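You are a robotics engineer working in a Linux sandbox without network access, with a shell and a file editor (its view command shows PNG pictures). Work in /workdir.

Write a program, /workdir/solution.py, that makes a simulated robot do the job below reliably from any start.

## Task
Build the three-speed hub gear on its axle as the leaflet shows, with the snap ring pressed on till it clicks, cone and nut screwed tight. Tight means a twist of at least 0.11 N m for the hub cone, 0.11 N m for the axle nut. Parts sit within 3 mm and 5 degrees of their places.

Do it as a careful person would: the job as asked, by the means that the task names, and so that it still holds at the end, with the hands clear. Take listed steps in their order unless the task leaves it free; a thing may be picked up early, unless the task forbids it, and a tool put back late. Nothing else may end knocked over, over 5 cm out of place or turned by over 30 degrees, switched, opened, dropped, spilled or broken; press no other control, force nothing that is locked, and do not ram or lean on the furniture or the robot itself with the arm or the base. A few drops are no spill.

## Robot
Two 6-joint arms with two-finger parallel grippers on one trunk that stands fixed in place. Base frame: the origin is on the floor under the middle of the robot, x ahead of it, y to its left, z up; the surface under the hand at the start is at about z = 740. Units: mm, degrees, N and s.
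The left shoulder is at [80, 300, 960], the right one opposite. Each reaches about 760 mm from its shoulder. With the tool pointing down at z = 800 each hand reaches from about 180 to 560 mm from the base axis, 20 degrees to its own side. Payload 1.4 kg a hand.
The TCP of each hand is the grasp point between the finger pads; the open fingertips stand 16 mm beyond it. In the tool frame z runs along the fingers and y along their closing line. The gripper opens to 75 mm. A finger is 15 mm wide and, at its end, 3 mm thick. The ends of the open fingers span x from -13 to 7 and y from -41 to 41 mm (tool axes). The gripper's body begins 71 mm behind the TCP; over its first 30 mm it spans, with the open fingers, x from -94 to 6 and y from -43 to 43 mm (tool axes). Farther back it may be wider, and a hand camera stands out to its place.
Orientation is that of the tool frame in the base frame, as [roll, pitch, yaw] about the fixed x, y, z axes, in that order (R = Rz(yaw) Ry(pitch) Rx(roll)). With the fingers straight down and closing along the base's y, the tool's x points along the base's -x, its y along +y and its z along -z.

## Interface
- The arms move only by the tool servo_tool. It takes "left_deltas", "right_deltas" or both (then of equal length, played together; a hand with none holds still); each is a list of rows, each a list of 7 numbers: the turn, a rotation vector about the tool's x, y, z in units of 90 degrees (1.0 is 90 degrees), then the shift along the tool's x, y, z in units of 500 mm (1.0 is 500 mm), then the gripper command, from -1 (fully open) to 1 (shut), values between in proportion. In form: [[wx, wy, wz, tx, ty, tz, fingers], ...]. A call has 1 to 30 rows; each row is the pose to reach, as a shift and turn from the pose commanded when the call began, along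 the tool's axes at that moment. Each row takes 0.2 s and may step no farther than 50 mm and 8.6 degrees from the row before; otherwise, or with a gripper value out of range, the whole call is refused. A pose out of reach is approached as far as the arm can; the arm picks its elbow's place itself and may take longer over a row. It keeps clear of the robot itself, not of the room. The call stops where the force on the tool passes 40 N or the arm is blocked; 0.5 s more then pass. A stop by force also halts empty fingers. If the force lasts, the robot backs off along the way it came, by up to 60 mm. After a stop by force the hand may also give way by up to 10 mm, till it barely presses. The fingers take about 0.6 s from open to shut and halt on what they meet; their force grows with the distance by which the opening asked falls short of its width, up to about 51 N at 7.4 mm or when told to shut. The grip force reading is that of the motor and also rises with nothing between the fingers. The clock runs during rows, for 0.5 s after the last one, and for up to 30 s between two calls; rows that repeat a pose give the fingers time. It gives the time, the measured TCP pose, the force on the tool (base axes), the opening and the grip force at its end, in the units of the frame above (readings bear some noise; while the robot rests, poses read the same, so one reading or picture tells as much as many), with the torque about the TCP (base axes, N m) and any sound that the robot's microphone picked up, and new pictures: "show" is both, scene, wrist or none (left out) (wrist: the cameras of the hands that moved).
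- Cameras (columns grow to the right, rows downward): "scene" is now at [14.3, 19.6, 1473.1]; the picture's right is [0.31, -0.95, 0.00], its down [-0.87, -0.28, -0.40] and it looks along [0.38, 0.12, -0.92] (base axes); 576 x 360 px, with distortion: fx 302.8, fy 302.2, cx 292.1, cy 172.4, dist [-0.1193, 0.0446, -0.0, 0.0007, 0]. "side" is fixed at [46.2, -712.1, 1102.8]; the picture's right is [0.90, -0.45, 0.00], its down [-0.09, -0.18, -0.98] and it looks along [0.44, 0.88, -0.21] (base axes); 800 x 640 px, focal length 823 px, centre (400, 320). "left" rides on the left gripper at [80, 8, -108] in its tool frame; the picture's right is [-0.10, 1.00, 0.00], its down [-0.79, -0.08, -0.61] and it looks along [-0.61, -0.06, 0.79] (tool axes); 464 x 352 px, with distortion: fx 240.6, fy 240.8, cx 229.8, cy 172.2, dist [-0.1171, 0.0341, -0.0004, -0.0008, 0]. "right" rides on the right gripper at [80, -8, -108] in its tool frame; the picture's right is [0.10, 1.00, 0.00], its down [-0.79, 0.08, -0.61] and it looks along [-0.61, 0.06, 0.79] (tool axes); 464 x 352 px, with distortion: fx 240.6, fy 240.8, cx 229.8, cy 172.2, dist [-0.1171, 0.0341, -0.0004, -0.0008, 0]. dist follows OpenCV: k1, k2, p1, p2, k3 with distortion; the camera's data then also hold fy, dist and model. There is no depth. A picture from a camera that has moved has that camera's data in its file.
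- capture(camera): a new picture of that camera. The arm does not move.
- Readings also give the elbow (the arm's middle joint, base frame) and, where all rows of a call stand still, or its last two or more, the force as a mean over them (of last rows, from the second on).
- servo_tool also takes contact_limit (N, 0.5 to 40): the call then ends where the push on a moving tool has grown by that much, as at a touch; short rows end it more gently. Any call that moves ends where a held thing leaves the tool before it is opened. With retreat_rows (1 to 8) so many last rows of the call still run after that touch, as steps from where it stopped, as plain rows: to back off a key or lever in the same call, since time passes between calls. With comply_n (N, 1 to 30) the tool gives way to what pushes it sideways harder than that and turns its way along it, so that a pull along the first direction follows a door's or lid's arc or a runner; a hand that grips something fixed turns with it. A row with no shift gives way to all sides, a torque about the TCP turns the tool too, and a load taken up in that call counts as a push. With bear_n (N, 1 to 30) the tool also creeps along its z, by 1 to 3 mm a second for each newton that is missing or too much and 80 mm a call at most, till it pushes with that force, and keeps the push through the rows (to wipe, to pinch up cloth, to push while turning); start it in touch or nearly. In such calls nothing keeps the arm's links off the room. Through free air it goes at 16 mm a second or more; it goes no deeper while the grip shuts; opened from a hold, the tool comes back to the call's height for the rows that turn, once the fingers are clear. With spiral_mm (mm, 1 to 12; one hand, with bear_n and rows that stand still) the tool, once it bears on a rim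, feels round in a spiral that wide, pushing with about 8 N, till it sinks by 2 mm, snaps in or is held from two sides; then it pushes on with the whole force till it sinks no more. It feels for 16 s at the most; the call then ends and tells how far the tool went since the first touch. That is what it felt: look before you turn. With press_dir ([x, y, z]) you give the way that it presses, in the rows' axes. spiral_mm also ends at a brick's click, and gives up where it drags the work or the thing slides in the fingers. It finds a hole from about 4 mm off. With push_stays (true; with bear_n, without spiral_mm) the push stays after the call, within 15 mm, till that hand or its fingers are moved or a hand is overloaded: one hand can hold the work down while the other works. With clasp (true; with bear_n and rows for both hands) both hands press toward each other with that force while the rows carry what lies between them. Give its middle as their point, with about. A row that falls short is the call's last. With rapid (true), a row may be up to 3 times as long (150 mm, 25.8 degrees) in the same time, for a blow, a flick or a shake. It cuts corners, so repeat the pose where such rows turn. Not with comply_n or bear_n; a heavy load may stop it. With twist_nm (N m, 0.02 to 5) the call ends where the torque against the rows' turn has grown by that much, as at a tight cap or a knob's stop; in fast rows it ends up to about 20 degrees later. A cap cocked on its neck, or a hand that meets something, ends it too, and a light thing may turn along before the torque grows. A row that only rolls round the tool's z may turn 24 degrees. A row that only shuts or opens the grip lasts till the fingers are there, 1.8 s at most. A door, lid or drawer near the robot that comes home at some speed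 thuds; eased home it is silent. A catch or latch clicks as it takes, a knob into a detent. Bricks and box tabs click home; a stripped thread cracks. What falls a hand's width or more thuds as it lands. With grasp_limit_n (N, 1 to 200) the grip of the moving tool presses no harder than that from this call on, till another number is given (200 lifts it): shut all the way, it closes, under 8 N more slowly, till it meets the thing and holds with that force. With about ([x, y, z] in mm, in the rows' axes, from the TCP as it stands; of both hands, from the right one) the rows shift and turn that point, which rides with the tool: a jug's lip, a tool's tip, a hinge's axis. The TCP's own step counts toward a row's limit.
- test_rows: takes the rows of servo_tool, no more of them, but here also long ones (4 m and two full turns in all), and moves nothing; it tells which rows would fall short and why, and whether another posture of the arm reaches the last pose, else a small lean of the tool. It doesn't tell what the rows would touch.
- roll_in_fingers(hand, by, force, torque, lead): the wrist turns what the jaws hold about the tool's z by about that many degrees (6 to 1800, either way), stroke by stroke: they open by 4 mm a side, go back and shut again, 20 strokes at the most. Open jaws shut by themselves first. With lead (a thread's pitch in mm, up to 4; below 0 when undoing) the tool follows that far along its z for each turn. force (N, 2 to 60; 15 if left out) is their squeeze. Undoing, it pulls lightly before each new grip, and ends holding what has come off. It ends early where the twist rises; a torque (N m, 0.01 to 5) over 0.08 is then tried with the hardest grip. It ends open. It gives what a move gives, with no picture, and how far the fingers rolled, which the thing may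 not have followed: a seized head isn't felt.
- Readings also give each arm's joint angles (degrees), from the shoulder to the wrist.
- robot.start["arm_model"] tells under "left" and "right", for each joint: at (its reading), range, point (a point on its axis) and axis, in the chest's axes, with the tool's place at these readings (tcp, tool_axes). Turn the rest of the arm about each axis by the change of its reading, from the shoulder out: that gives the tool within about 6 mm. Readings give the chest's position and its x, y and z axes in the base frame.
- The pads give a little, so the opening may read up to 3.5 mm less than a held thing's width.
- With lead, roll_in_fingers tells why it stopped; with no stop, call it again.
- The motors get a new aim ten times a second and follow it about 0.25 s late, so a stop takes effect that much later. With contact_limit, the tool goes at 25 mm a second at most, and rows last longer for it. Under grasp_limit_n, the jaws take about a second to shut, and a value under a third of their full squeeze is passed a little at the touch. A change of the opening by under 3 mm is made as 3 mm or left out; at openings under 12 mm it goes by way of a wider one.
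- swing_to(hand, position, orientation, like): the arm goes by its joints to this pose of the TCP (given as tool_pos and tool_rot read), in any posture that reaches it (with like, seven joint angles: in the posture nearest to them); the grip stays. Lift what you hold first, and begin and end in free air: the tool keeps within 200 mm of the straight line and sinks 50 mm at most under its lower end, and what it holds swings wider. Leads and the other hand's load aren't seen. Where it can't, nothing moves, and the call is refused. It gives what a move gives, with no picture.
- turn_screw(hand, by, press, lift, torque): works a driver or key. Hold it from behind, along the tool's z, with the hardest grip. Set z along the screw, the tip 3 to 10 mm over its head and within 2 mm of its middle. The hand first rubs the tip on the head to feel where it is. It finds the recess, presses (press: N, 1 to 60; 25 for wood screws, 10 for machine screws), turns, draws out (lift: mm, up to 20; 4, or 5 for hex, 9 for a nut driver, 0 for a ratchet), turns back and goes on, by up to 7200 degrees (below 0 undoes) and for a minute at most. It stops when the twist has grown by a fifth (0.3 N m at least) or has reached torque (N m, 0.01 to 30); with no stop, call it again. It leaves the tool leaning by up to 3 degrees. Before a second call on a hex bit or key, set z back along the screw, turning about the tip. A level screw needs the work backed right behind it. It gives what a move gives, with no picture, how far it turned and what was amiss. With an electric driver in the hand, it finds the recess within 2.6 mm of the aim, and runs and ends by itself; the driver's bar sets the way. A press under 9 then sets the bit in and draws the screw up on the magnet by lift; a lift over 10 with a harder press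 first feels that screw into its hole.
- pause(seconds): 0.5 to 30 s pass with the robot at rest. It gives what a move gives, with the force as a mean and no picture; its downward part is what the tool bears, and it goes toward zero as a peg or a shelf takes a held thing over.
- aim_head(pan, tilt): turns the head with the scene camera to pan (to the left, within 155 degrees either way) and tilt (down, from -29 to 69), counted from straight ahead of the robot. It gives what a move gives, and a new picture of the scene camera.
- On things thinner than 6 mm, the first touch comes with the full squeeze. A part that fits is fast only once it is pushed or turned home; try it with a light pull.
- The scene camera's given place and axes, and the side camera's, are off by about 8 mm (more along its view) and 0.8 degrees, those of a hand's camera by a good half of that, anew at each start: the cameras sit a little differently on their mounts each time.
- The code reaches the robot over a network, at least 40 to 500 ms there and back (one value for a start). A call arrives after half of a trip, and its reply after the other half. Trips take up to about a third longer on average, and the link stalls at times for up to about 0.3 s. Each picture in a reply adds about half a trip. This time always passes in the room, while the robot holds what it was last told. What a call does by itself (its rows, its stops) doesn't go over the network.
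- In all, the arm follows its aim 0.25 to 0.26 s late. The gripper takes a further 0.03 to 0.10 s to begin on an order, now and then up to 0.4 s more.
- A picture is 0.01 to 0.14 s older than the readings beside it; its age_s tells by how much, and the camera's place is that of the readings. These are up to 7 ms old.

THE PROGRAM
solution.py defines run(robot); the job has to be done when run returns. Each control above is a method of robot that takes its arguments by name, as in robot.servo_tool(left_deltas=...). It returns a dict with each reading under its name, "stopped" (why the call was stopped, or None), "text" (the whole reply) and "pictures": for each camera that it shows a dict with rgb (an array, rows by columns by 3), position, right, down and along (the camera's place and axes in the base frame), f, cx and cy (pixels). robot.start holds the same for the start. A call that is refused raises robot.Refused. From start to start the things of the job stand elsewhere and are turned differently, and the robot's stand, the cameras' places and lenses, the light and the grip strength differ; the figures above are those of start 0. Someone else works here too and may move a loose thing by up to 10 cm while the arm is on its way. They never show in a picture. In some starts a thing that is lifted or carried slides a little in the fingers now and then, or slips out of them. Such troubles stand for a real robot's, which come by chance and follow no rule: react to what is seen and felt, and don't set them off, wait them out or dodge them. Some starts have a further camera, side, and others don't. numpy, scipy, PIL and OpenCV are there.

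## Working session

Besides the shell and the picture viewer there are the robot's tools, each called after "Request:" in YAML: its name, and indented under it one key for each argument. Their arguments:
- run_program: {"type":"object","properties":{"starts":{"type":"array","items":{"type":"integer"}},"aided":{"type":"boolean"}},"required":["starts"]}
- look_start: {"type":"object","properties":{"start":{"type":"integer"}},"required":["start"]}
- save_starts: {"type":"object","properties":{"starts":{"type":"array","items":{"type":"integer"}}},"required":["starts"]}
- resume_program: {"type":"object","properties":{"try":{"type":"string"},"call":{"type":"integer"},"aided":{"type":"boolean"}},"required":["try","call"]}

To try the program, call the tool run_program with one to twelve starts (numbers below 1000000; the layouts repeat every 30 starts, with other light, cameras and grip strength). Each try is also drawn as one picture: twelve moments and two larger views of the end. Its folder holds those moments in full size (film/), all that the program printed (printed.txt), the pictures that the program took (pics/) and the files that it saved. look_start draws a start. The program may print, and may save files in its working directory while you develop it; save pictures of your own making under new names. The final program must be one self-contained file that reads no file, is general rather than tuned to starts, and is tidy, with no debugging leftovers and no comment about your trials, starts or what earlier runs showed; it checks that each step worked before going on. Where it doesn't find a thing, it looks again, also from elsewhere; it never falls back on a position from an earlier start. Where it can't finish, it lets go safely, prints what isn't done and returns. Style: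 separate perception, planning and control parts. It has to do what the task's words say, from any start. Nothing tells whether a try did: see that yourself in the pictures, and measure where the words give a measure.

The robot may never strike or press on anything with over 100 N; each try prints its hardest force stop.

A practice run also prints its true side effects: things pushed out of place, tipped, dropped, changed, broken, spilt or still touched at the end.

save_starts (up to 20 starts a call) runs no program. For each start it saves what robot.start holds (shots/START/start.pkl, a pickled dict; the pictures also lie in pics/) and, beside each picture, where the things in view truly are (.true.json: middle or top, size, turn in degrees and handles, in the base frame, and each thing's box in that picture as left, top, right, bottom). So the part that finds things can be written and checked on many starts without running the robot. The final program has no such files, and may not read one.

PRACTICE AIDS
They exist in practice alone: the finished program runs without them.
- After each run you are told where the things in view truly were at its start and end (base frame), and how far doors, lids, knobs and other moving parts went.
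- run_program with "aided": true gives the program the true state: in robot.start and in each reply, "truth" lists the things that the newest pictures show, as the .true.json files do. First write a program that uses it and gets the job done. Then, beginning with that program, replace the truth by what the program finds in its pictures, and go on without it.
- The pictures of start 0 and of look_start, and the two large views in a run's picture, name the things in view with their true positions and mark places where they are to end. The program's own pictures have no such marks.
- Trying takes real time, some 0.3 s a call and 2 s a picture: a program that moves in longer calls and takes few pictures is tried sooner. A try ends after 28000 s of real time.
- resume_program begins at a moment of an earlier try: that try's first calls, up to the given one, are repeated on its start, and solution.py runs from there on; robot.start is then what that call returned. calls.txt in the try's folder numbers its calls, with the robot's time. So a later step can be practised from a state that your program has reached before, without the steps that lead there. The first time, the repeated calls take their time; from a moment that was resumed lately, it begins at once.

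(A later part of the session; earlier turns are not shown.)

```bash
cd /workdir; cat src/70_handling.py src/80_job.py
```

```text
# ---------------------------------------------------------------------------
# Control: taking parts and setting them down
# ---------------------------------------------------------------------------

SWEEP = [(240, 945, -10, [(-45, 0), (-10, 0), (25, -10), (60, -25)]),
         (370, 940, -3, [(68, -25), (42, -10), (15, 25), (-12, 0), (-40, 0)]),
         (470, 930, 15, [(-25, 0), (0, -10), (20, 25), (44, -10)])]


SEARCH = [(-0.7, 0, 0), (-0.7, 0, 0), (-1, 0.5, 0), (-0.2, -0.5, 0), (-0.7, 0, 3), (-0.7, 0, -3), (0.3, 0.3, 0), (-1.7, -0.3, 0),
          (-0.7, 0, 6), (-0.7, 0, -6), (-0.7, 1, 0), (-0.7, -1, 0), (0.3, 0, 2), (-1.5, 0, -2), (-0.7, 0, 9), (-0.7, 0, -9)]
WIGGLE = (2, 4, 6, 8, 8, 6, 4, 2, 0, -2, -4, -6, -8, -8, -6, -4, -2, 0, 2, 3, 1, 0, 0)
TWIST = 0.25


def arc(start, end, step=7):
    """Bearings from one to another, easing in and out."""
    return start + wrap(end - start) * eased(math.ceil(abs(wrap(end - start)) / step) + 2)


class Hands:
    """Both arms, with what they know of the bench."""

    def __init__(self, robot):
        self.arms = [Arm(robot, "left"), Arm(robot, "right")]
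        self.arms[0].other, self.arms[1].other = self.arms[::-1]
        self.bench = self.planner = self.background = None
        self.sweeps = 0

    def sweep(self):
        """Views of the whole bench; each sweep looks from other places than the one before."""
        views, (aside, out) = [], ((0, 0), (-11, 25), (7, -25))[self.sweeps % 3]
        self.sweeps += 1
        for arm in self.arms:
            for reach, height, pitch, bearings in SWEEP:
                for inward, twisted in bearings:
                    arm.swing(arm.outlook(inward + aside, reach + out, height, pitch + out / 5, twisted))
                    views.append(arm.look())
            arm.swing(arm.rest)
        return views

    def close_ups(self):
        views = []
        for arm in self.arms:
            for tool in self.planner.close_ups(arm):
                with contextlib.suppress(Setback):
                    self.travel(arm, arm.body.joints(tool))
                    views.append(arm.look())
            self.retire(arm)
        return views

    def get_acquainted(self):
        """Finds the fixture, the tray and the parts, and learns the arms' errors on the way."""
        for arm in self.arms:
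            arm.reset(arm.rest)
        views = self.sweep()
        for arm in self.arms:
            arm.body.find_mount([view.picture for view in views if view.own.body is arm.body][::2], Arm.WIDE)
        calibration = calibrate([arm.body for arm in self.arms], [view.update() for view in views])
        self.planner = Planner(Bench(calibration), self.arms)
        self.planner.bench.find_clutter(views)
        close = self.close_ups()
        dump((views, close, calibration), "survey.pkl")
        refine(calibration, close)
        self.planner.bench = self.bench = Bench(calibration)
        self.bench.take_stock([view.update() for view in views + close])
        checkpoint("survey")

    def travel(self, arm, joints):
        if any(one.load is not None and not one.gripping for one in self.arms):
            raise Setback("the part has slipped out")
        route = self.planner.route(arm, joints)
        if route is None:
            raise Setback(f"the {arm.side} arm has no clear way")
        arm.reset(arm.aim)
        arm.swing(*route)

    def rise(self, arm, height, speed=40):
        arm.glide(self.planner.highest(arm, arm.goal, height), speed)

    def retire(self, arm):
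        """Draws an arm back, after the other one if that is in its way."""
        if np.abs(arm.aim - arm.rest).max() > 3:
            if self.planner.route(arm, arm.rest) is None:
                self.travel(arm.other, arm.other.rest)
            self.travel(arm, arm.rest)

    def close_in(self, part, way):
        """Brings the open fingers down round a part by sight, unless the way is barred or the part stands otherwise than thought."""
        arm, planned, pitch, before = way.arm, azimuth_of(way.pick), round(pitch_of(way.pick)), Part(part.kind, part.pose)
        self.retire(arm.other)
        hover, pick = (arm.body.joints(raised(way.pick, height)) for height in (HOVER, 0))
        routes = ((aside, self.planner.route(arm, hover + aside)) for aside in self.planner.vantages(arm, hover))
        aside = next((aside for aside, route in routes if route and arm.rehearse(*route, hover, pick)), None)
        if aside is None:
            arm.barred.append(pick)
            return False
        self.travel(arm, hover + aside)
        arm.grip(way.opening)
        arm.swing(hover + 0.85 * aside)
        approach = Approach(self.bench, part, arm.look())
        arm.swing(hover)
        for attempt in range(6):
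            if not approach.locate(arm.look()):
                part.doubted = True
                raise Setback(f"the {part.kind.name} is not where it was")
            azimuth = min(grasp_azimuths(part, pitch, way.anyhow), key=lambda azimuth: abs(wrap(azimuth - planned)))
            tool = shifted(grasp(part, azimuth, pitch), direction(azimuth) * way.beyond)
            keyed_otherwise = part.kind in (PLATE, SPROCKET) and not way.anyhow and abs(wrap(yaw_of(part.pose) - yaw_of(before.pose), 120)) > 12
            moved = part.lying != before.lying or norm(part.middle - before.middle) > 16
            if not attempt and (moved or keyed_otherwise or abs(wrap(azimuth - planned)) > 20 or not self.planner.reaches(arm, tool, 1)):
                return False
            miss = rot(-UP * azimuth) @ (apply(arm.tool, FINGERTIP[0]) - apply(tool, FINGERTIP[0]))
            note("closing in", miss)
            if (np.abs(miss) < np.array([2.2, 1.8, 5 if part.lying else 1.1]) + 0.4 * max(0, attempt - 2)).all():
                return True
            if not attempt:
                arm.glide(raised(tool, HOVER))
                arm.settle(raised(tool, 16), 1.5)
                continue
            if attempt > 1 and miss[2] < 2.5 and not part.lying:
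                arm.learn(0.3)
            arm.trace([raised(tool, height) for height in (10, 10, 7, 4, 2, 0.7, 0)])
        raise Setback(f"the fingers do not get round the {part.kind.name}")

    def take(self, part, way):
        """Grips a part and lifts it, unless the way has to be planned anew."""
        arm = way.arm
        try:
            if not self.close_in(part, way):
                return False
            self.grip(arm, part, arm.tool)
        except Setback:
            self.planner.tried.append(way.pick)
            raise
        (self.bench.loose if part.home is None else self.bench.on_tray).remove(part)
        part.home = part.site = None
        self.rise(arm, HOVER, 60)
        if part.lying and part.kind is PIN:
            arm.grip(0, grasp_limit_n=GRIPS[PIN].force)
        arm.learn(0.5)
        return True

    @staticmethod
    def grip(arm, part, tool):
        """Shuts the fingers, which are at the tool pose, on a part."""
        arm.grip(0, grasp_limit_n=14 if part.lying else GRIPS[part.kind].force)
        holds = [hold_of(part, tool) @ upright((0, 0, 0), spin) for spin in (0, 90)[:1 + (part.kind is PAWL)]]
        arm.hold = min(holds, key=lambda hold: abs(arm.opening - width_in(part.kind, hold)))
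        width = width_in(part.kind, arm.hold)
        note("gripped", arm.opening, width, width_in(part.kind, holds[0]))
        if not -3.6 < arm.opening - width < min(2.5, 0.2 * width):
            raise Setback(f"the fingers missed the {part.kind.name}")
        arm.load = part

    def set_down(self, arm, tool):
        """Lowers the held part, at a tool pose, till it rests on the bench: aslant, so that the yielding wrist does not drag it."""
        part = arm.load
        tool = raised(tool, TABLE - apply(tool @ arm.hold, np.concatenate(part.kind.shape.hulls))[:, 2].min())
        yielding = UP + 0.9 * math.sin(math.radians(2 * pitch_of(tool))) * direction(azimuth_of(tool))
        self.retire(arm.other)
        self.travel(arm, arm.body.joints(raised(tool, HOVER)))
        arm.settle(shifted(tool, 9 * yielding), 1.5)
        for height in np.arange(4, -10, -1.0):
            arm.glide(shifted(tool, height * yielding), 15)
            note("down", height, (arm.tool @ arm.hold - arm.goal @ arm.hold)[:3, 3])
            if (arm.tool @ arm.hold - arm.goal @ arm.hold)[:3, 3] @ yielding > (2.2 if height < -1.5 else 3.8):
                break
        part.pose = settled(part.kind, arm.tool @ arm.hold)
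        self.let_go(arm)
        self.bench.loose.append(part)
        self.rise(arm, HOVER)

    def views(self, arm):
        """A view by the working hand and one by the watching hand."""
        views = [arm.look(), arm.other.look(still=True)]
        views[1].attend(self.background, [one.body for one in self.bench.built])
        return views

    def gauge(self, arm, free=(), known=True):
        """Measures the held part and the free parts of the stack; gives the hold with the hand's own error in it."""
        part, views = arm.load, self.views(arm)
        gauge = Gauge(self.bench, views, apply(arm.tool, FINGERTIP[0]), free)
        good = gauge.measure(part, arm.hold, known)
        note("gauge", part or free[-1], views, gauge.riders[part or free[-1]].score, None if good else gauge.riders[part or free[-1]].pose, "|", np.array([rider.score for rider in gauge.riders.values()]), round(gauge.fingers.score, 2), "" if part is None else (inv(gauge.tool) @ gauge.riders[part].pose)[:3, 3].round(1), *[(untwist(one.pose)[[0, 1, 2, 5]] - np.r_[self.bench.axle, 0]).round(1) for one in free if one is not free[-1] or part])
        if not good:
            raise Setback("the parts at the axle do not look as they should")
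        if part is None:
            return inv(arm.tool) @ gauge.tool
        arm.hold = inv(gauge.tool) @ part.pose
        return inv(arm.tool) @ part.pose

    def watch(self, arm, tools, heights):
        """Brings the idle arm to where it sees the axle while this one works at the tool poses."""
        points = self.bench.axle + np.outer(heights, UP)
        joints = self.planner.lookout(arm.other, tools, points)
        if arm.other.opening > 20:
            arm.other.grip(0)
        self.travel(arm.other, joints)
        self.background = arm.other.look()
        if arm.load is not None:
            self.background.blockers.append((arm.load.kind.shape, arm.tool @ arm.hold))

    def hover_over(self, arm, tool, rise, opening):
        """Brings a hand so far over a pose at the axle, or as far as it reaches; it opens before the axle comes between its fingers."""
        above = self.planner.highest(arm, tool, rise)
        self.retire(arm.other)
        self.travel(arm, arm.body.joints(shifted(raised(above, 10), direction(azimuth_of(above)) * -50)))
        arm.grip(opening)
        arm.glide(above)
        return above

    def turn(self, arm, part, angle):
        """Turns a part on the axle, stroke by stroke."""
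        grip = GRIPS[part.kind]
        arm, pitch, low, high = self.planner.stroke((arm, arm.other), part, 45, [30])
        tool = functools.partial(self.planner.on_axle, part, pitch=pitch)
        count = math.ceil(abs(angle) / (high - low))
        swept = (low + high) / 2 + angle / count * (eased(math.ceil(abs(angle) / count / 3) + 2) - 0.5)
        start = (low + high - angle / count) / 2
        note("turn", arm.side, angle, low, high, count)
        self.hover_over(arm, tool(start), AXLE_TOP + TABLE - part.pose[2, 3], wide_for(part.kind))
        for stroke in range(count):
            if stroke:
                arm.trace([tool(azimuth) for azimuth in swept[::-2]])
            arm.settle(tool(start), 1.5)
            arm.grip(0, grasp_limit_n=15)
            before = azimuth_of(arm.tool)
            note("gripped", arm.opening, grip.width)
            arm.trace([tool(azimuth) for azimuth in swept])
            self.bench.move(part, turned(part.pose, UP * wrap(azimuth_of(arm.tool) - before), part.pose[:3, 3]))
            note("turned", untwist(inv(arm.goal) @ arm.tool), yaw_of(part.pose))
            arm.grip(wide_for(part.kind))
        self.rise(arm, AXLE_TOP + TABLE - part.pose[2, 3], 100)

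    def present(self, arm, step, hold):
        """An empty site of the step that the arm can reach with this hold, turned toward it if need be."""
        for _ in range(3):
            sites, room = self.bench.sites(step), self.planner.room()
            for site in sites:
                if self.planner.placing(arm, room, site, hold, [GAP_AT_AXLE]) is not None:
                    return site
            if not sites[0].step.eccentric:
                break
            angle = min((self.planner.turn_toward(arm, site) for site in sites), key=abs)
            self.turn(arm, sites[0].movable[0], angle - np.clip(angle, -15, 15))
        raise Setback(f"the {step.kind.name} cannot be brought to its place")

    def bring(self, arm, site):
        """Carries the held part over the axle and gauges it there, under the other hand's eye; gives the hold."""
        step, place = site.step, self.planner.placing(arm, self.planner.room([arm.load]), site, arm.hold)
        if place is None:
            raise Setback(f"the {step.kind.name} is held so that it cannot be seated")
        above = self.planner.highest(arm, place, AXLE_TOP + 12 - step.height)
        waiting = shifted(raised(above, 14), direction(azimuth_of(place)) * -35)
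        self.travel(arm, arm.body.joints(waiting))
        self.watch(arm, [waiting, above, between(above, place, 0.5), place], (30, step.height, AXLE_TOP + 20))
        arm.glide(above)
        hold = self.gauge(arm, site.movable, known=False)
        note("hold", untwist(arm.hold)[:3], untwist(inv(grasp(Part(step.kind, upright(UP * 900)), 0, pitch_of(arm.tool))) @ upright(UP * 900))[:3])
        if not self.planner.seats(arm, self.planner.room(), step, site.held(yaw_of(arm.load.pose)) @ inv(arm.hold), GRAZING):
            raise Setback(f"the {step.kind.name} has shifted in the fingers")
        return hold

    def line_up(self, arm, tool, within):
        """Comes down to just above a tool pose, again and again till the readings put the hand within so much of it."""
        point = FINGERTIP[0] if arm.load is None else arm.hold[:3, 3]
        for _ in range(6):
            arm.trace([raised(tool, 7)] * 2 + [raised(tool, height) for height in (5, 3.5, 2.5)])
            miss = rot(-UP * azimuth_of(tool)) @ (apply(arm.tool, point) - apply(raised(tool, 2.5), point))
            note("lined", miss)
            if (np.abs(miss) < (1.3 * within, within, 1.5)).all():
                return
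            if norm(miss) > 8:
                raise Setback(f"the {arm.side} hand is held up")
            arm.learn(0.2 if norm(miss) < 2 else 0.4)

    def enter(self, arm, site, entry, hold):
        """Gets the held part's foot past a height at which the fit becomes tight; gives the hold."""
        part = arm.load

        def tool(height, offset=(0, 0, 0)):
< truncated lines 283-315 >
...    for goal in np.linspace(start, height, math.ceil(abs(start - height) / 8) + 1)[1:]:
            arm.glide(site.held(yaw_of(arm.load.pose), goal) @ inv(hold), 20)
            if (arm.tool @ hold)[2, 3] - TABLE > goal + 3.5:
                break
        return (arm.tool @ hold)[2, 3] - TABLE

    def lower(self, arm, site, hold):
        """Lowers the held part through its fits on to its seat."""
        part, step = arm.load, site.step
        for entry in step.entries:
            hold = self.enter(arm, site, entry, hold)
        for _ in range(3):
            height = self.sink(arm, site, step.height - 1 - step.drop / 2, hold)
            seat = site.seat(yaw_of(part.pose))
            note("SEAT", part.kind.name, (arm.tool @ hold - seat)[:3, 3], arm.reply[arm.side + "_wrist_force"])
            if height < step.height + 2:
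                part.pose = seat
                return
            hold = self.enter(arm, site, max(height, step.height + 3.5), hold)
        raise Setback(f"the {part.kind.name} does not go home")

    @staticmethod
    def let_go(arm):
        arm.trim = np.zeros(6)
        arm.trace([arm.tool] * 2)
        arm.grip(max(loose_for(arm.load.kind), arm.opening + 7.5))
        arm.load = None

    def shift(self, part, site=None):
        """Moves a part to a bare spot from which it is easier to take."""
        way = self.planner.detour(part, site)
        note("detour", part.kind.name, way.arm.side, pitch_of(way.pick), self.planner.askew(way.arm, way.pick), way.place[:3, 3], self.planner.askew(way.arm, way.place), way.opening)
        if self.take(part, way):
            self.set_down(way.arm, way.place)

    def fetch(self, step):
        """Takes a part of the step, or else moves it to where it can be taken."""
        site = self.bench.sites(step)[0]
        parts = sorted((part for part in self.bench.on_tray + self.bench.loose if part.kind is step.kind), key=lambda part: part.lying)
        if not parts:
            raise Setback(f"the {step.kind.name} was not found")
        part, way = next(((part, way) for part in parts for way in [self.planner.way(part, site)] if way), (parts[0], None))
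        if way is None:
            return self.shift(part, site)
        note("way", step.kind.name, way.arm.side, pitch_of(way.pick), self.planner.askew(way.arm, way.pick), self.planner.askew(way.arm, way.place))
        self.present(way.arm, step, hold_of(part, way.pick))
        self.take(part, way)

    def seat(self, arm, step):
        """Brings the held part to a site of the step and lets it go there."""
        part, room = arm.load, self.planner.room([arm.load])
        site = next((site for site in self.bench.sites(step) if self.planner.placing(arm, room, site, arm.hold) is not None), None)
        if site is None:
            raise Setback(f"the {step.kind.name} is held so that it cannot be seated")
        part.site = site
        hold = self.bring(arm, site)
        checkpoint(f"over{len(self.bench.built)}_{Dev.calls}", (arm, site, hold))
        arm.heard = arm.other.heard = ""
        self.lower(arm, site, hold)
        self.let_go(arm)
        self.bench.build_in(part)
        self.rise(arm, 25)
        self.secure(arm, part)

    def put_aside(self, arm):
        """Sets the held part down on a bare spot, as nearly upright as its hold allows."""
        axis = arm.hold[:3, 2]
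        pitch = np.clip(math.degrees(math.atan2(-axis[0], -axis[2])), TIPPING, TIPPED)
        note("aside", pitch, axis)
        place = next(self.planner.set_downs(arm, arm.load, arm.hold, pitch), None)
        if place is None:
            raise Setback(f"there is no room to set the {arm.load.kind.name} down")
        self.set_down(arm, place[0])

    def give_up(self, arm):
        """Opens a hand whose part has slipped out or is stuck."""
        if arm.load is not None:
            self.bench.lose(arm.load, arm.tool @ arm.hold)
            arm.load = None
        if arm.gripping:
            arm.grip(arm.opening + 10)

    def back_out(self, arm):
        """Lifts a hand straight out of whatever it was at, with its part if it still has that."""
        at_axle = norm((apply(arm.goal, FINGERTIP[0]) - self.bench.axle)[:2]) < 70
        if arm.load is not None:
            arm.grip(0)
        if arm.load is None or not arm.gripping or at_axle and 6.5 < arm.opening < width_in(arm.load.kind, arm.hold) - 3.7:
            self.give_up(arm)
        arm.trim = np.zeros(6)
        points = apply(arm.goal, FINGERTIP if arm.load is None else np.r_[FINGERTIP, apply(arm.hold, np.concatenate(arm.load.kind.shape.hulls))])
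        rise = TABLE + (AXLE_TOP + 12 if at_axle else 70) - points[:, 2].min()
        try:
            if rise > 0:
                self.rise(arm, rise)
        except Setback:
            if at_axle and not arm.fell_short:
                self.give_up(arm)
            raise

    def look_round(self):
        """Looks at the whole bench anew."""
        for arm in self.arms:
            self.retire(arm)
        views = self.sweep()
        dump(views, f"sweep{Dev.calls}.pkl")
        with contextlib.suppress(Setback):
            self.bench.follow_tray(views)
        self.bench.take_stock(views)

    def come_to(self, part):
        """Brings an open hand to just above a part on the axle, under the other hand's eye; gives that hand's arm."""
        way = next(self.planner.safe_picks(part, pitches_for(part.kind), self.planner.room([part])), None)
        if way is None:
            raise Setback(f"no hand reaches the {part.kind.name}")
        arm, tool = way.arm, raised(way.pick, 25)
        above = self.hover_over(arm, tool, TABLE + AXLE_TOP - 5 - part.pose[2, 3], way.opening)
        self.watch(arm, [above, tool], (30, part.pose[2, 3] - TABLE, AXLE_TOP + 20))
        self.background.blockers.append(part.body)
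        arm.glide(tool)
        return arm

    def revisit(self, part):
        """Looks again for a part that was left on the stack, and takes hold of it if it sticks above its seat."""
        site, step, seen = part.site, part.site.step, []
        heights = [*np.arange(step.home, step.height + 0.1, 2), *(one for one in step.entries if one < AXLE_TOP)]
        part.pose = site.seat(yaw_of(part.pose), max(heights))
        arm = self.come_to(part)
        views = self.views(arm)
        for height in heights:
            part.pose = site.seat(yaw_of(part.pose), height)
            gauge = Gauge(self.bench, views, apply(arm.tool, FINGERTIP[0]), [part])
            gauge.measure(None, None, False)
            seen.append((gauge.riders[part].score, part.pose, inv(arm.tool) @ gauge.tool))
        score, part.pose, error = max(seen, key=lambda one: one[0])
        note("revisit", part, views, score, None, np.array([one[0] for one in seen]))
        if score < 0.4:
            self.bench.built.remove(part)
            raise Setback(f"the {part.kind.name} is not on the axle")
        if part.kind in (CONE, NUT, SNAP_RING) and part.pose[2, 3] - TABLE < step.height + 3 or part.seated:
            return self.secure(arm, part)
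        tool = grasp(part, azimuth_of(arm.goal), pitch_of(arm.goal)) @ inv(error)
        self.line_up(arm, tool, 1)
        arm.trace([raised(tool, 1), tool])
        self.grip(arm, part, arm.tool @ error)
        self.bench.built.remove(part)
        self.back_out(arm)

    def press(self, arm, part):
        """Presses on the snap ring's top with both fingertips, ever harder, till it clicks."""
        for _ in range(4):
            error = self.gauge(arm, [part])
            tool = raised(grasp(part, azimuth_of(arm.goal), pitch_of(arm.goal)), part.kind.height - GRIPS[part.kind].tip) @ inv(error)
            arm.grip(2 * SNAP_BORE + 2)
            arm.glide(raised(tool, 7))
            self.line_up(arm, tool, 1)
            for push in range(3, 31, 3):
                arm.trace([raised(tool, -1)] * 3, push)
                note("push", push, (arm.tool - tool)[:3, 3], arm.reply[arm.side + "_wrist_force"])
                if arm.clicked:
                    break
            arm.trace([raised(tool, height) for height in (0, 2, 8, 15)], (push / 2, 0, 0, 0))
            if arm.clicked:
                return
        raise Setback("the snap ring does not click")

    def wring(self, arm, part, tools):
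        """Shuts the fingers on a threaded part, turns it through the tool poses and lets go; tells whether it resisted."""
        arm.grip(0, grasp_limit_n=60)
        if not -3.6 < arm.opening - GRIPS[part.kind].width < 3.2:
            raise Setback(f"the fingers missed the {part.kind.name}")
        try:
            arm.trace(tools, 3, twist_nm=TWIST)
            resisted = False
        except Setback:
            resisted = True
        note("wrung", resisted, wrap(azimuth_of(arm.tool) - azimuth_of(tools[0])), arm.opening)
        part.pose = upright(part.pose[:3, 3], azimuth_of(arm.tool))
        arm.trace([arm.tool] * 2)
        arm.grip(wide_for(part.kind))
        return resisted

    def screw(self, part, seat):
        """Turns a part down its thread, stroke by stroke, till it is tight at the height of its seat."""
        arm, pitch, low, high = self.planner.stroke(self.planner.by_nearness(), part, 65, [120, 90, 60])
        tool = functools.partial(self.planner.on_axle, part, pitch=pitch)
        note("screw", arm.side, pitch, low, high)
        self.hover_over(arm, tool(high), 30, wide_for(part.kind))
        self.watch(arm, [tool(azimuth) for azimuth in np.linspace(low, high, 5)] + [tool((low + high) / 2)], (30, seat, AXLE_TOP + 10))
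        self.background.blockers.append(part.body)
        arm.glide(tool(high), 30)
        resisted = 0
        for stroke in range(round(4500 / (high - low))):
            start = high - (high + 3 - yaw_of(part.pose)) % 60 + 3 if part.kind is NUT else high
            arm.trace([raised(tool(azimuth), 1) for azimuth in arc(azimuth_of(arm.goal), start)] + [tool(start)] * 2)
            if stroke % 4 == 0 or resisted == 2:
                self.gauge(arm, [part])
            if resisted == 2 and part.pose[2, 3] - TABLE < seat + 1.5:
                return arm
            resisted = min(2, resisted + 1) * self.wring(arm, part, [tool(azimuth) for azimuth in arc(start, low, 3 if resisted else 7)])
        raise Setback(f"the {part.kind.name} does not screw down")

    def secure(self, arm, part):
        """Presses or screws home the part that was just let go, if it needs that, and makes sure that it sits right."""
        step = part.site.step
        if part.kind in (CONE, NUT):
            arm = self.screw(part, step.home)
        else:
            if part.kind is SNAP_RING and not any(one.clicked for one in self.arms):
                self.press(arm, part)
            part.pose = part.site.seat(yaw_of(part.pose), step.home)
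            self.gauge(arm, [*part.carriers[::-1], part])
            if not part.seated:
                raise Setback(f"the {part.kind.name} does not sit right")
        part.secured = True
        self.bench.true_up()
        self.rise(arm, max(0, AXLE_TOP - 5 - step.height) + 25 * (part.kind in (CONE, NUT)), 100)
        checkpoint(f"built{len(self.bench.built) - 1}")
# ---------------------------------------------------------------------------
# Control: the job
# ---------------------------------------------------------------------------

class Job:
    """Works through the leaflet, and gets over setbacks on the way."""

    def __init__(self, hands):
        self.hands = hands
        self.failures = self.shifts = 0

    @property
    def holder(self):
        return next((arm for arm in self.hands.arms if arm.load is not None), None)

    def done(self, step):
        bench = self.hands.bench
        return bench is not None and sum(part.secured for part in bench.built if part.kind is step.kind) == PARTS_LIST[step.kind]

    def advance(self, step):
        """Does the next thing that the step needs."""
        hands, newest = self.hands, self.hands.bench.built[-1]
        if self.holder and self.holder.load.kind is not step.kind:
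            hands.put_aside(self.holder)
        elif self.holder:
            hands.seat(self.holder, step)
        elif newest.kind is step.kind and not newest.secured:
            hands.revisit(newest)
        elif step is LEAFLET[0] and hands.bench.missing and hands.sweeps < 3:
            hands.look_round()
        elif step is LEAFLET[0] and self.shifts < 4 and (part := hands.planner.endangered()):
            self.shifts += 1
            hands.shift(part)
        else:
            hands.fetch(step)

    def recover(self):
        """Frees the hands; sets down a part that keeps failing, and looks for those that are missing."""
        for arm in sorted(self.hands.arms, key=lambda arm: arm.load is None):
            self.hands.back_out(arm)
        if self.holder:
            if self.failures % 2 == 0:
                self.hands.put_aside(self.holder)
        elif self.hands.bench.missing or self.failures % 3 == 0:
            self.hands.look_round()

    def carry_out(self, step):
        upset, fitted = False, -1
        for _ in range(60):
            if self.done(step):
                return
            if fitted < (secured := sum(part.secured for part in self.hands.bench.built)):
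                fitted, self.failures = secured, 0
            try:
                if upset:
                    self.recover()
                    checkpoint(f"recovered{Dev.calls}")
                upset = False
                self.advance(step)
            except Setback as setback:
                note("SETBACK", str(setback))
                checkpoint(f"setback{Dev.calls}")
                upset, self.failures = True, self.failures + 1
                if self.failures > 7:
                    break
        raise Setback(f"the {step.kind.name} could not be fitted")

    def begin(self):
        for _ in range(3):
            try:
                return self.hands.get_acquainted()
            except Setback as setback:
                note("SETBACK", str(setback))
        raise Setback("the fixture or the tray was not found")

    def clear_away(self):
        """Sets down what a hand still holds, and draws both hands back."""
        for _ in range(4 * (self.hands.bench is not None)):
            with contextlib.suppress(Setback):
                for arm in self.hands.arms:
                    self.hands.back_out(arm)
                if self.holder:
                    self.hands.put_aside(self.holder)
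                for arm in self.hands.arms:
                    self.hands.retire(arm)
                return


def run(robot):
    job = Job(Hands(robot))
    try:
        job.begin()
        for step in LEAFLET:
            job.carry_out(step)
    except Setback as setback:
        print(f"Stopped: {setback}.")
    job.clear_away()
    left = [step.kind.name for step in LEAFLET if not job.done(step)]
    print(f"Not fitted: {', '.join(left)}." if left else "The hub gear is built.")
```

```bash
cd /workdir; sed -n 280,318p src/70_handling.py; cat src/47_finding.py src/48_survey.py
```

```text
        part = arm.load

        def tool(height, offset=(0, 0, 0)):
            outward, across, turn = offset
            seat = site.held(yaw_of(part.pose), entry + height) @ upright((0, 0, 0), turn * bool(site.step.period))
            return shifted(seat, rot(UP * azimuth_of(arm.goal)) @ (outward, across, 0)) @ inv(hold)

        if site.step.eccentric and part.pose[2, 3] - TABLE > entry + 20:
            arm.glide(tool(part.pose[2, 3] - TABLE - entry - 3, (-5, 0, 0)))
            arm.glide(tool(9, (-5, 0, 0)))
        for attempt, offset in enumerate(SEARCH):
            if attempt or part.pose[2, 3] - TABLE > entry + 20:
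                arm.glide(tool(5, offset), 30)
                hold = self.gauge(arm, site.movable)
            self.line_up(arm, tool(0, offset), 0.7)
            arm.trace([tool(height, offset) for height in (1.5, 0.5, -0.5, -1.5, -2.5, -3.5)])
            if site.step.period and entry < AXLE_TOP and (arm.tool @ hold - tool(0) @ hold)[2, 3] > -2.7:
                arm.trace([tool(-3.5, np.add(offset, (0, 0, turn))) for turn in WIGGLE])
            reached = rot(-UP * azimuth_of(arm.goal)) @ (arm.tool @ hold - tool(0) @ hold)[:3, 3]
            note("ENTER", part.kind.name, entry, reached, arm.reply[arm.side + "_wrist_force"])
            if reached[2] < -1.2:
                try:
                    found = self.gauge(arm, site.movable)
                except Setback:
                    if reached[2] < -3:
                        return hold
                    raise
                miss = (part.pose - tool(0) @ hold)[:3, 3]
                if miss[2] < -1.5 and norm(miss[:2]) < 3:
                    return found
        raise Setback(f"the {part.kind.name} does not go in")

    def sink(self, arm, site, height, hold):
        """Lowers the held part bit by bit to a height; gives the height at which it rests."""
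        start = (arm.goal @ hold)[2, 3] - TABLE
        for goal in np.linspace(start, height, math.ceil(abs(start - height) / 8) + 1)[1:]:
            arm.glide(site.held(yaw_of(arm.load.pose), goal) @ inv(hold), 20)
            if (arm.tool @ hold)[2, 3] - TABLE > goal + 3.5:
                break
# ---------------------------------------------------------------------------
# Perception: finding things on the bench
# ---------------------------------------------------------------------------

def enclosing(points):
    """Middle, length, width and heading of the least rectangle round points on the bench."""
    middle, (length, width), yaw = cv2.minAreaRect(points[:, :2].astype(np.float32))
    return (np.r_[middle, TABLE], length, width, yaw) if length > width else (np.r_[middle, TABLE], width, length, yaw + 90)


def sight(view, shape, pose, doubt, others=()):
    """Fits a large shape to one view whose camera may be off by doubt millimetres at the shape."""
    points = view.edges(shape, pose, others)[0]
    if doubt > 2 and len(points):
        middle = points.mean(0)
        distance = norm(apply(pose, middle) - view.pose[:3, 3])
        pose = slid(view, pose, match(view, shape, pose, doubt * view.focal[0] / distance, others)[0], middle)
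    view.slack = 0.01
    reaches = (6, 5, 4, 3, 2, 2) if doubt > 2 else (3, 2, 2)
    return fit(shape, pose, spread(doubt, doubt / 4), [view], others, reaches)


def is_steel_blue(contrast):
    return (contrast[..., 1] > 0.13) & (contrast[..., 1] > contrast[..., 0] + 0.03) & (contrast[..., 2] < -0.15)


def is_wood(contrast):
    return (contrast[..., 0] > 0.25) & (contrast[..., 1] < 0.05)


def find_fixture(views):
    """The view and the fit that show best the fixture on which most views agree."""
    found = []
    for view in views:
        for pixels in blobs(is_steel_blue(view.contrast) & view.clear, 300):
            middle, length, width, yaw = enclosing(view.on_level(pixels[::5], TABLE + 7))
            if 70 < length < 145 and 45 < width < 115:
                guesses = [upright(middle, yaw + turn) for turn in range(0, 180, 10)]
                guess = max(guesses, key=lambda pose: match(view, FIXTURE, pose, 12, step=3)[1])
                found.append((view, sight(view, FIXTURE, guess, 12)))
    merits = np.array([max(0, one.score - 0.6) * one.samples for _, one in found])
    if not merits.any():
        raise Setback("the axle was not found")
    places = np.array([one.pose[:2, 3] for _, one in found])
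    agreed = (np.linalg.norm(places[:, None] - places, axis=2) < 60) @ merits
    return found[np.argmax(merits * (agreed > 0.6 * agreed.max()))]


class Grid:
    """Cells that cover the bench within the arms' reach."""

    STEP = 4.0
    CELLS = np.stack(np.meshgrid(np.arange(60, 860, STEP), np.arange(-760, 760, STEP), indexing="ij"), -1)

    @classmethod
    def votes(cls, views, masks, z):
        """For each cell at the level z, how many views have it in their mask, and how many see it at all."""
        coarse = cv2.resize(cls.CELLS, None, fx=0.2, fy=0.2, interpolation=cv2.INTER_AREA)
        points = np.c_[coarse.reshape(-1, 2), np.full(coarse.size // 2, z)]
        counts = np.zeros((*cls.CELLS.shape[:2], 2))
        for view, mask in zip(views, masks):
            seen = apply(inv(view.pose), points)
            pixels = np.where(seen[:, 2:] > 0.45 * np.linalg.norm(seen, axis=1)[:, None], view.pixels(seen), -1e4)
            pixels = cv2.resize(pixels.reshape(coarse.shape), cls.CELLS.shape[1::-1])
            both = np.dstack([mask & view.clear, view.clear]).astype(np.float32)
            counts += sample(both, pixels) * view.inside(pixels)[..., None]
        return counts[..., 0], counts[..., 1]

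    @classmethod
    def points(cls, pixels):
        return cls.CELLS[pixels[:, 1], pixels[:, 0]]


def find_tray(views, shape):
    """The pose of the wooden tray that holds this job's flat parts."""
    wood, seen = Grid.votes(views, [is_wood(view.contrast) for view in views], TABLE + 10)
    best, pose = 0.0, None
    for cells in blobs(cv2.morphologyEx(np.uint8(wood > 0.5 * seen + 0.3), cv2.MORPH_OPEN, np.ones((5, 5))), 1200):
        middle, length, width, yaw = enclosing(Grid.points(cells))
        if length < 330 and width < 260:
            near = sorted(views, key=lambda view: -len(view.edges(TRAY, upright(middle, yaw + 90))[0]))[:4]
            for guess in upright(middle, yaw + 90), upright(middle, yaw - 90):
                for one in (sight(view, shape, guess, 15) for view in near):
                    if one.score * one.samples > best and one.score > 0.3:
                        best, pose = one.score * one.samples, upright((*one.pose[:2, 3], TABLE), yaw_of(one.pose))
    if pose is None:
        raise Setback("the tray was not found")
    return pose


def calibrate_on(calibration, views, landmark, shape, doubts, least):
    """Adds the sightings of a landmark to the calibration, view by view."""
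    left = list(views)
    for doubt in doubts:
        for view in list(left):
            place = calibration.places[landmark]
            if len(view.update().edges(shape, place)[0]) > 120:
                found = sight(view, shape, place, doubt)
                if found.score > least and found.samples > 100:
                    calibration.add(view, landmark, found)
                    calibration.solve(2, settled=doubt < 10)
                    left.remove(view)
    for view in views:
        view.update()


def calibrate(bodies, views):
    """Finds the fixture and the tray, and with them the arms' errors."""
    calibration, tray = Calibration(bodies), loaded_tray()
    first, found = find_fixture(views)
    calibration.add(first, FIXTURE, found)
    calibration.solve(settled=False)
    calibrate_on(calibration, [view for view in views if view is not first], FIXTURE, FIXTURE, (40, 25), 0.62)
    calibration.places[TRAY] = find_tray([view.update() for view in views], tray)
    calibrate_on(calibration, views, TRAY, tray, (12,), 0.45)
    for landmark, shape, least in (FIXTURE, FIXTURE, 0.6), (TRAY, tray, 0.45):
        calibration.sightings = [one for one in calibration.sightings if one.landmark is not landmark]
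        calibrate_on(calibration, views, landmark, shape, (5,), least)
    return calibration


def refine(calibration, views):
    """Adds views from close by to the calibration."""
    for view in views:
        view.attention = np.float32(view.clear)
    for landmark, shape, least in (FIXTURE, FIXTURE, 0.55), (TRAY, loaded_tray(), 0.5):
        before = list(calibration.sightings)
        for doubts in (10, 5), (3,):
            calibration.sightings = list(before)
            calibrate_on(calibration, views, landmark, shape, doubts, least)


class Part:
    """A part on the bench. While it is at its place on the tray, home is its pose there; it is doubted once it was missed."""

    def __init__(self, kind, pose, home=None):
        self.kind, self.pose, self.home = kind, pose, home
        self.carrier = self.site = None
        self.doubted = self.secured = False

    @property
    def middle(self):
        return apply(self.pose, UP * self.kind.height / 2)

    @property
    def body(self):
        return self.kind.shape, self.pose

    @property
    def carriers(self):
        return [] if self.carrier is None else [self.carrier, *self.carrier.carriers]

    @property
    def seated(self):
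        return abs(self.pose[2, 3] - TABLE - self.site.step.home) < 1.6 and tilt_of(self.pose) < 4.5

    @property
    def lying(self):
        return bool(tilt_of(self.pose) > 45)


def laid(kind, spot, azimuth):
    """The pose of a part that lies on a spot with its top toward the azimuth."""
    return upright(spot, azimuth + 90) @ frame(UP * LYING[kind], rot((90, 0, 0))) @ frame(-UP * kind.height / 2)


def settled(kind, pose):
    """The pose in which a part comes to rest that is let go on the bench."""
    spot = np.r_[apply(pose, UP * kind.height / 2)[:2], TABLE]
    return upright(spot, yaw_of(pose)) if tilt_of(pose) < 45 else laid(kind, spot, heading(pose[:3, 2]))


def resting_poses(kind, spot):
    """The ways in which a part may rest on a spot."""
    poses = [upright(spot, yaw) for yaw in np.arange(0, kind.period if kind.period and not kind.marks else 1, 7 if kind.flat else 22.5)]
    return poses + [laid(kind, spot, azimuth) for azimuth in np.arange(0, 180, 22.5) if kind in LYING]


def colour_match(colour, contrast):
    """How well (0 to 1) the mean tints of a patch suit a colour."""
    red, blue, light = contrast
    margins = {BRASS: [-0.22 - blue], BLUE: [blue - red - 0.2],
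               DARK: [-0.3 - light, 0.24 - blue + red, blue + 0.2], SILVER: [light + 0.45, 0.24 - blue + red, blue + 0.15]}
    return float(np.clip(0.65 + 4 * min(margins[colour]), 0.1, 1))


class Backdrop:
    """A view in which the bench, the bare tray and the fixture's base count as background."""

    def __init__(self, view, fixture, tray, known):
        self.view = view
        self.foreign = np.clip(2.2 * stands_out(view.contrast) - 0.8, 0, 1)
        self.free = view.clear & ~silhouette(view, [*known, (FIXTURE_FITTINGS, fixture), (TRAY_FITTINGS, tray)], 3)
        for base, scale in ((TRAY, tray), (0.25, 0.5, 1.1)), ((FIXTURE_BASE, fixture), (0.3, 0.3, 1.4)):
            cover = silhouette(view, [base], 1) & self.free
            if cover.sum() > 100:
                usual = np.median(view.contrast[cover], axis=0)
                unlike = np.clip(2 * np.linalg.norm((view.contrast - usual) / scale, axis=2) - 1, 0, 1)
                self.foreign = np.where(cover, np.minimum(unlike, self.foreign), self.foreign)
                self.free &= ~cover | (cv2.erode(np.uint8(cover), np.ones((5, 5))) > 0) | (view.contrast[..., 2] < -0.8)
        self.gain = np.float32((2 * self.foreign - 1) * self.free)

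    def shows(self, point, free=None):
        pixel = self.view.project(point)[0]
        return (self.view.inside(pixel, 8) and sample(np.uint8(self.free if free is None else free) * 255, pixel + ngon(4, 6)[None]).mean() > 110
                and not PEDESTAL.hides(point[None], self.view.pose[:3, 3], 5)[0])

    def covers(self, kind, pose, shifts):
        """For each shift in pixels, how much (about 1 at best) of a foreign patch a part covers, less the plain ground."""
        pixels = np.argwhere(silhouette(self.view, [(kind.shape, pose)]))[:, ::-1]
        if not len(pixels) or kind.colour == SILVER:
            return np.zeros(len(shifts))
        area = 2 * kind.radius * max(kind.height, 1.3 * kind.radius) * self.view.scale(pose) ** 2
        return sample(self.gain, pixels[::1 + len(pixels) // 200] + shifts[:, None]).mean(1) * len(pixels) / area

    def match(self, kind, pose, doubt, others=(), step=1.5):
        """The pose slid along its level, by doubt at most, to where the edges and the colours suit it best, and its merit."""
        shifts, full = pixel_grid(doubt * self.view.scale(pose), step), 0.25 * kind.edge_count * min(1, self.view.scale(pose))
        merit = merits(self.view, kind.shape, pose, shifts, others, full) + 0.12 + COVER * self.covers(kind, pose, shifts)
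        return slid(self.view, pose, shifts[merit.argmax()]), merit.max()

    def likeness(self, kind, pose):
        """How well (0 to 1) a part explains the patch that it covers."""
        left, top = np.maximum(self.view.project(pose[:3, 3])[0].astype(int) - 110, 0)
        window = np.s_[top:top + 220, left:left + 220]
        inside = np.float32(silhouette(self.view, [(kind.shape, pose)])[window])
        near = (cv2.dilate(inside, np.ones((7, 7))) > 0) & self.free[window]
        if (inside * near).sum() < max(4, 0.5 * inside.sum()):
            return 0.0
        seen, expected = self.foreign[window][near], cv2.GaussianBlur(inside, (0, 0), 0.7)[near]
        missing = np.maximum(expected - seen, 0).sum() * (0.25 if kind.colour == SILVER else 1)
        shared = np.minimum(seen, expected)
        overlap = shared.sum() / (seen.sum() + missing + 1e-6)
        tint = shared ** 3 @ self.view.contrast[window][near] / ((shared ** 3).sum() + 1e-6)
        return overlap ** 2 * colour_match(kind.colour, tint)

    def patches(self):
        """The small foreign patches: their middle pixels, their widths as angles, and their tints."""
        for pixels in blobs((self.foreign > 0.6) & self.free, 7):
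            ground = self.view.on_level(pixels, TABLE)
            ahead = ground.mean(0) - self.view.pose[:3, 3]
            depth, width = np.ptp(ground @ rot(UP * heading(ahead)), axis=0)[:2]
            if width < 90 and depth < 150 and norm(ahead) < 640:
                yield pixels.mean(0), width / norm(ahead), self.view.contrast[pixels[:, 1], pixels[:, 0]].mean(0)


COVER = 0.5


def seek_resting(kind, poses, backdrops, doubt, others=(), step=1.5):
    """Slides each of the poses into place in each view; gives the places and merits of the one that suits best."""
    return max(([one.match(kind, pose, doubt, others, step) for one in backdrops] for pose in poses), key=lambda found: sum(merit for _, merit in found))


def support(spot, fixture, tray):
    """The height of what a part on the spot would stand on."""
    for shape, pose, height in (TRAY, tray, 20), (TRAY, tray, 16), (TRAY, tray, 10), (FIXTURE_BASE, fixture, 7.25):
        point = np.r_[apply(inv(pose), spot)[:2], height - 0.5]
        if shape.hides(point[None], point + 100 * UP + 1e-3, 0)[0]:
            return TABLE + height
    return TABLE


def spots(kind, patches, fixture, tray):
    """Where patches of a kind's size and colour lie on the bench."""
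    seeds = []
    for view, (pixel, angle, tint) in patches:
        level = support(view.on_level(pixel, TABLE + 9 + kind.shows_at)[0], fixture, tray)
        spot = view.on_level(pixel, level + kind.shows_at)[0]
        distance = norm(spot - view.pose[:3, 3])
        if -5 - 0.3 * kind.radius < angle * distance / 2 - kind.radius < 6 and colour_match(kind.colour, tint) > 0.25:
            seeds.append([*spot[:2], level, 1 / distance])
    seeds = np.reshape(seeds, (-1, 4))
    while len(seeds):
        close = np.linalg.norm(seeds[:, None, :2] - seeds[:, :2], axis=2) < 9 + 0.4 * kind.radius
        members = close[np.argmax(close @ seeds[:, 3])]
        yield np.median(seeds[members, :3], axis=0)
        seeds = seeds[~members]


def identify(kind, spot, backdrops):
    """How well a part of the kind, resting near the spot, suits the nearest views, and that part."""
    backdrops = sorted(backdrops, key=lambda one: norm(one.view.pose[:3, 3] - spot))
    near = list(itertools.islice((one for one in backdrops if one.shows(spot + kind.shows_at * UP)), 4))
    if not near:
        return 0.0, None
    scores, places = [], []
    for one, (start, _) in zip(near, seek_resting(kind, resting_poses(kind, spot), near, 6 + 0.2 * kind.radius, step=1)):
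        one.view.slack = 0.01
        found = fit(kind.shape, start, spread((2, 2, 0.1), (0.1, 0.1, 8), start), [one.view], reaches=(2, 2))
        scores.append(one.likeness(kind, found.pose) * found.score)
        places.append(found.pose[:3, 3])
    pose = frame(np.average(places, 0, np.square(scores) + 1e-9), start[:3, :3])
    return sum(sorted(scores)[-3:]) / (min(3, len(scores)) + 0.3), Part(kind, pose)


def scour(kind, backdrops, tray, known):
    """The part on the tray whose edges show best, with its score: for those that take on the wood's colour."""
    best, steps, others = (0.0, None), np.arange(-13.1, 14, 1.75), [(TRAY, tray), *known]
    offsets, pedestals = np.array(list(itertools.product(steps, steps, [0]))), cKDTree([pose[:2, 3] for one, pose in ON_TRAY if one.flat])
    for middle in itertools.product(range(-62, 80, 28), range(-112, 113, 28)):
        cells = offsets + (*middle, 16 if middle[0] < -48 else 10)
        from_edges = np.min([82 - np.abs(cells[:, 0]), 120 - np.abs(cells[:, 1]), np.abs(np.abs(cells[:, 0] + 62) - 14)], axis=0)
        free = (from_edges > 7 * (kind is PIN)) & (pedestals.query(cells[:, :2])[0] > 8 + kind.radius / 2)
        cells = apply(tray, cells)
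        spot = cells.mean(0)
        backdrops = sorted(backdrops, key=lambda one: norm(one.view.pose[:3, 3] - spot))
        near = list(itertools.islice((one.view for one in backdrops if one.shows(spot, one.view.clear)), 4))
        for pose in resting_poses(kind, spot)[kind is PIN:] * (len(near) > 1):
            full = 0.3 * len(kind.shape.edges(np.array([200, 0, 200]))[0])
            merit = free * sum(merits(view, kind.shape, pose, view.project(cells) - view.project(spot), others, full) for view in near)
            best = max(best, (merit.max() / (len(near) + 0.5) * (0.5 if kind is PIN else 0.8), Part(kind, shifted(pose, cells[merit.argmax()] - spot))), key=lambda one: one[0])
    return best


def within_reach(point):
    return min(norm(point[:2] - (60, side)) for side in (300, -300)) < 720 and abs(point[1]) < 680


def find_parts(views, kinds, fixture, tray, known):
    """Guesses at where parts of the kinds are, each with its score."""
    backdrops = [Backdrop(view, fixture, tray, known) for view in views]
    patches = [(one.view, patch) for one in backdrops for patch in one.patches()]
    guesses = [identify(kind, spot, backdrops) for kind in kinds for spot in spots(kind, patches, fixture, tray) if within_reach(spot)]
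    guesses += [scour(kind, backdrops, tray, known) for kind in kinds if kind in (PIN, RACE)]
    return [(score * np.interp(norm((part.pose - fixture)[:2, 3]), (460, 560), (1, 0.3)), part) for score, part in guesses if part]


def choose_parts(guesses, wanted):
    """The likeliest guesses that do not overlap, as many of each kind as are wanted."""
    chosen = []
    for score, part in sorted(guesses, key=lambda guess: -guess[0]):
        if (sum(other.kind is part.kind for other in chosen) < wanted[part.kind] and
                all(norm((part.middle - other.middle)[:2]) > 0.7 * (part.kind.radius + other.kind.radius) for other in chosen)):
            note("stock", part.kind.name, score, part.middle, part.lying, yaw_of(part.pose))
            chosen.append(part)
            yield score, part


def find_clutter(views, known):
    """Points on the outside of whatever else stands on the bench, and the cells that lie well within the bare bench."""
    foreign = [(stands_out(view.contrast) > 0.5) & ~silhouette(view, known, 5) for view in views]
    votes, seen = Grid.votes(views, foreign, TABLE)
    bench = cv2.morphologyEx(np.uint8(seen - votes > 0.7 * seen + 0.4), cv2.MORPH_OPEN, np.ones((7, 7)))
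    standing = cv2.fillConvexPoly(np.zeros_like(bench), cv2.convexHull(cv2.findNonZero(bench)), 1)
    standing = cv2.erode(standing, np.ones((7, 7)), borderValue=0) & np.uint8(votes > 0.9)
    points = []
    for z in np.arange(TABLE + 4, TABLE + 260, 10):
        votes, seen = Grid.votes(views, foreign, z) if z < TABLE + 160 else (votes, seen)
        above = cv2.morphologyEx(standing & np.uint8(seen - votes < 0.6 + 0.1 * seen), cv2.MORPH_OPEN, np.ones((2, 2)))
        outside = (standing > cv2.erode(above, np.ones((3, 3)))) & (z > TABLE + 4)
        points.append(np.c_[Grid.CELLS[outside], np.full(outside.sum(), z)])
        standing = above
    return np.concatenate(points), Grid.CELLS[::7, ::7][cv2.erode(bench, np.ones((21, 21)))[::7, ::7] > 0]


class Bench:
    """What is known of the things on the bench."""

    def __init__(self, calibration):
        self.calibration = calibration
        self.fixture, self.tray = calibration.places[FIXTURE], calibration.places[TRAY]
        self.on_tray = [Part(kind, self.tray @ pose, pose) for kind, pose in ON_TRAY]
        self.loose, self.built = [], [Part(AXLE, self.fixture)]
        self.clutter, self.bare, self.sought_in_vain = np.zeros((0, 3)), np.zeros((0, 2)), []

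    @property
    def axle(self):
        return self.fixture[:3, 3]

    def bodies(self, without=()):
        return [(TRAY, self.tray)] + [part.body for part in self.on_tray + self.loose + self.built if part not in without]

    def riders(self, carrier):
        """The parts that turn with a part on the axle."""
        return [part for part in self.built if carrier in part.carriers]

    def move(self, part, pose):
        motion = pose @ inv(part.pose)
        for one in part, *self.riders(part):
            one.pose = motion @ one.pose

    def sites(self, step):
        """The places of a step that are still empty."""
        sites = [Site(step, carrier, offset) for carrier in self.built if carrier.kind is step.carrier for offset in step.offsets]
        return [site for site in sites if all(norm((part.pose - site.seat())[:2, 3]) > 8 for part in self.built if part.kind is step.kind)]

    def build_in(self, part):
        site = part.site
        part.carrier = site.carrier if site.step.eccentric or site.step.period else None
        self.built.append(part)

    def true_up(self):
        """Sets the parts that sit in holes or slots exactly into them, so that errors do not add up."""
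        for part in self.built[1:]:
            if part.site.step.eccentric:
                part.pose = part.site.seat(yaw_of(part.pose), part.site.step.home)

    @property
    def missing(self):
        """The parts of which it is not known where they are."""
        return PARTS_LIST - collections.Counter(part.kind for part in self.on_tray + self.loose + self.built if not part.doubted)

    def tray_shape(self, spacing):
        return loaded_tray([(part.kind, part.home) for part in self.on_tray], spacing)

    def follow_tray(self, views):
        """Finds the tray anew, should it have been moved."""
        tray = find_tray(views, self.tray_shape(2.5))
        if norm(untwist(inv(self.tray) @ tray) * (1, 1, 1, 0, 0, 2)) > 6:
            self.tray = tray
            for part in self.on_tray:
                part.doubted = False
        for part in self.on_tray:
            part.pose = self.tray @ part.home

    def levels_under(self, part):
        """The heights of what lies under a part and close beside it."""
        offsets = np.r_[ngon(part.kind.radius + 4, 8), [(0, 0)]]
        return {support(part.middle + (*offset, 0), self.fixture, self.tray) for offset in offsets}

    def holds_up(self, points):
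        """Whether the tray or the fixture keeps any of the points from getting down to its place."""
        return any(support(point, self.fixture, self.tray) > point[2] + 0.5 for point in points)

    def vacant(self, spot, part):
        """Whether no other loose part stands on the spot."""
        return all(norm((one.middle - spot)[:2]) > one.kind.radius + 5 for one in self.loose if one is not part)

    def may_lean(self, part):
        return part.kind.flat and part.home is None and len(self.levels_under(part)) > 1

    def lose(self, part, pose):
        """Takes a guess at where a part has come down that slipped from the fingers at about this pose."""
        if part.site and norm((pose - part.site.seat())[:2, 3]) < 8:
            part.pose = part.site.seat(yaw_of(part.pose))
            return self.build_in(part)
        if part.site or norm((pose - part.pose)[:2, 3]) > 20:
            part.pose = settled(part.kind, pose)
        part.doubted = True
        self.loose.append(part)

    def misses(self, part):
        """How often such a part was sought there in vain."""
        return sum(kind is part.kind and norm((middle - part.middle)[:2]) < 10 for kind, middle in self.sought_in_vain)

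    def take_stock(self, views):
        """Finds the missing parts, and the clutter. A part that was missed once or twice may yet be where it was."""
        wanted, missed = self.missing, [part for part in self.on_tray + self.loose if part.doubted]
        self.on_tray, self.loose = ([part for part in parts if not part.doubted] for parts in (self.on_tray, self.loose))
        self.sought_in_vain += [(part.kind, part.middle) for part in missed]
        found = find_parts(views, wanted, self.fixture, self.tray, [part.body for part in self.on_tray + self.loose + self.built[1:]])
        guesses = [(score * 0.6 ** self.misses(part), part) for score, part in found if score > 0.07 and self.misses(part) < 5]
        guesses += [(0.1 * 0.6 ** self.misses(part), Part(part.kind, part.pose)) for part in missed if self.misses(part) < 3]
        for score, part in choose_parts(guesses, wanted):
            if score > 0.2:
                self.clutter = self.clutter[np.linalg.norm((self.clutter - part.middle)[:, :2], axis=1) > part.kind.radius + 20]
            home = next((one.home for one in missed if one.kind is part.kind and norm((one.middle - part.middle)[:2]) < 10), None)
            if home is None or part.lying or self.misses(part) > 1:
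                self.loose.append(part)
            else:
                self.on_tray.append(Part(part.kind, self.tray @ home, home))
        self.find_clutter(views)

    def find_clutter(self, views):
        """Adds what else the views show on the bench to the clutter."""
        clutter, self.bare = find_clutter(views, self.bodies())
        self.clutter = np.unique(np.r_[self.clutter, clutter], axis=0)
```

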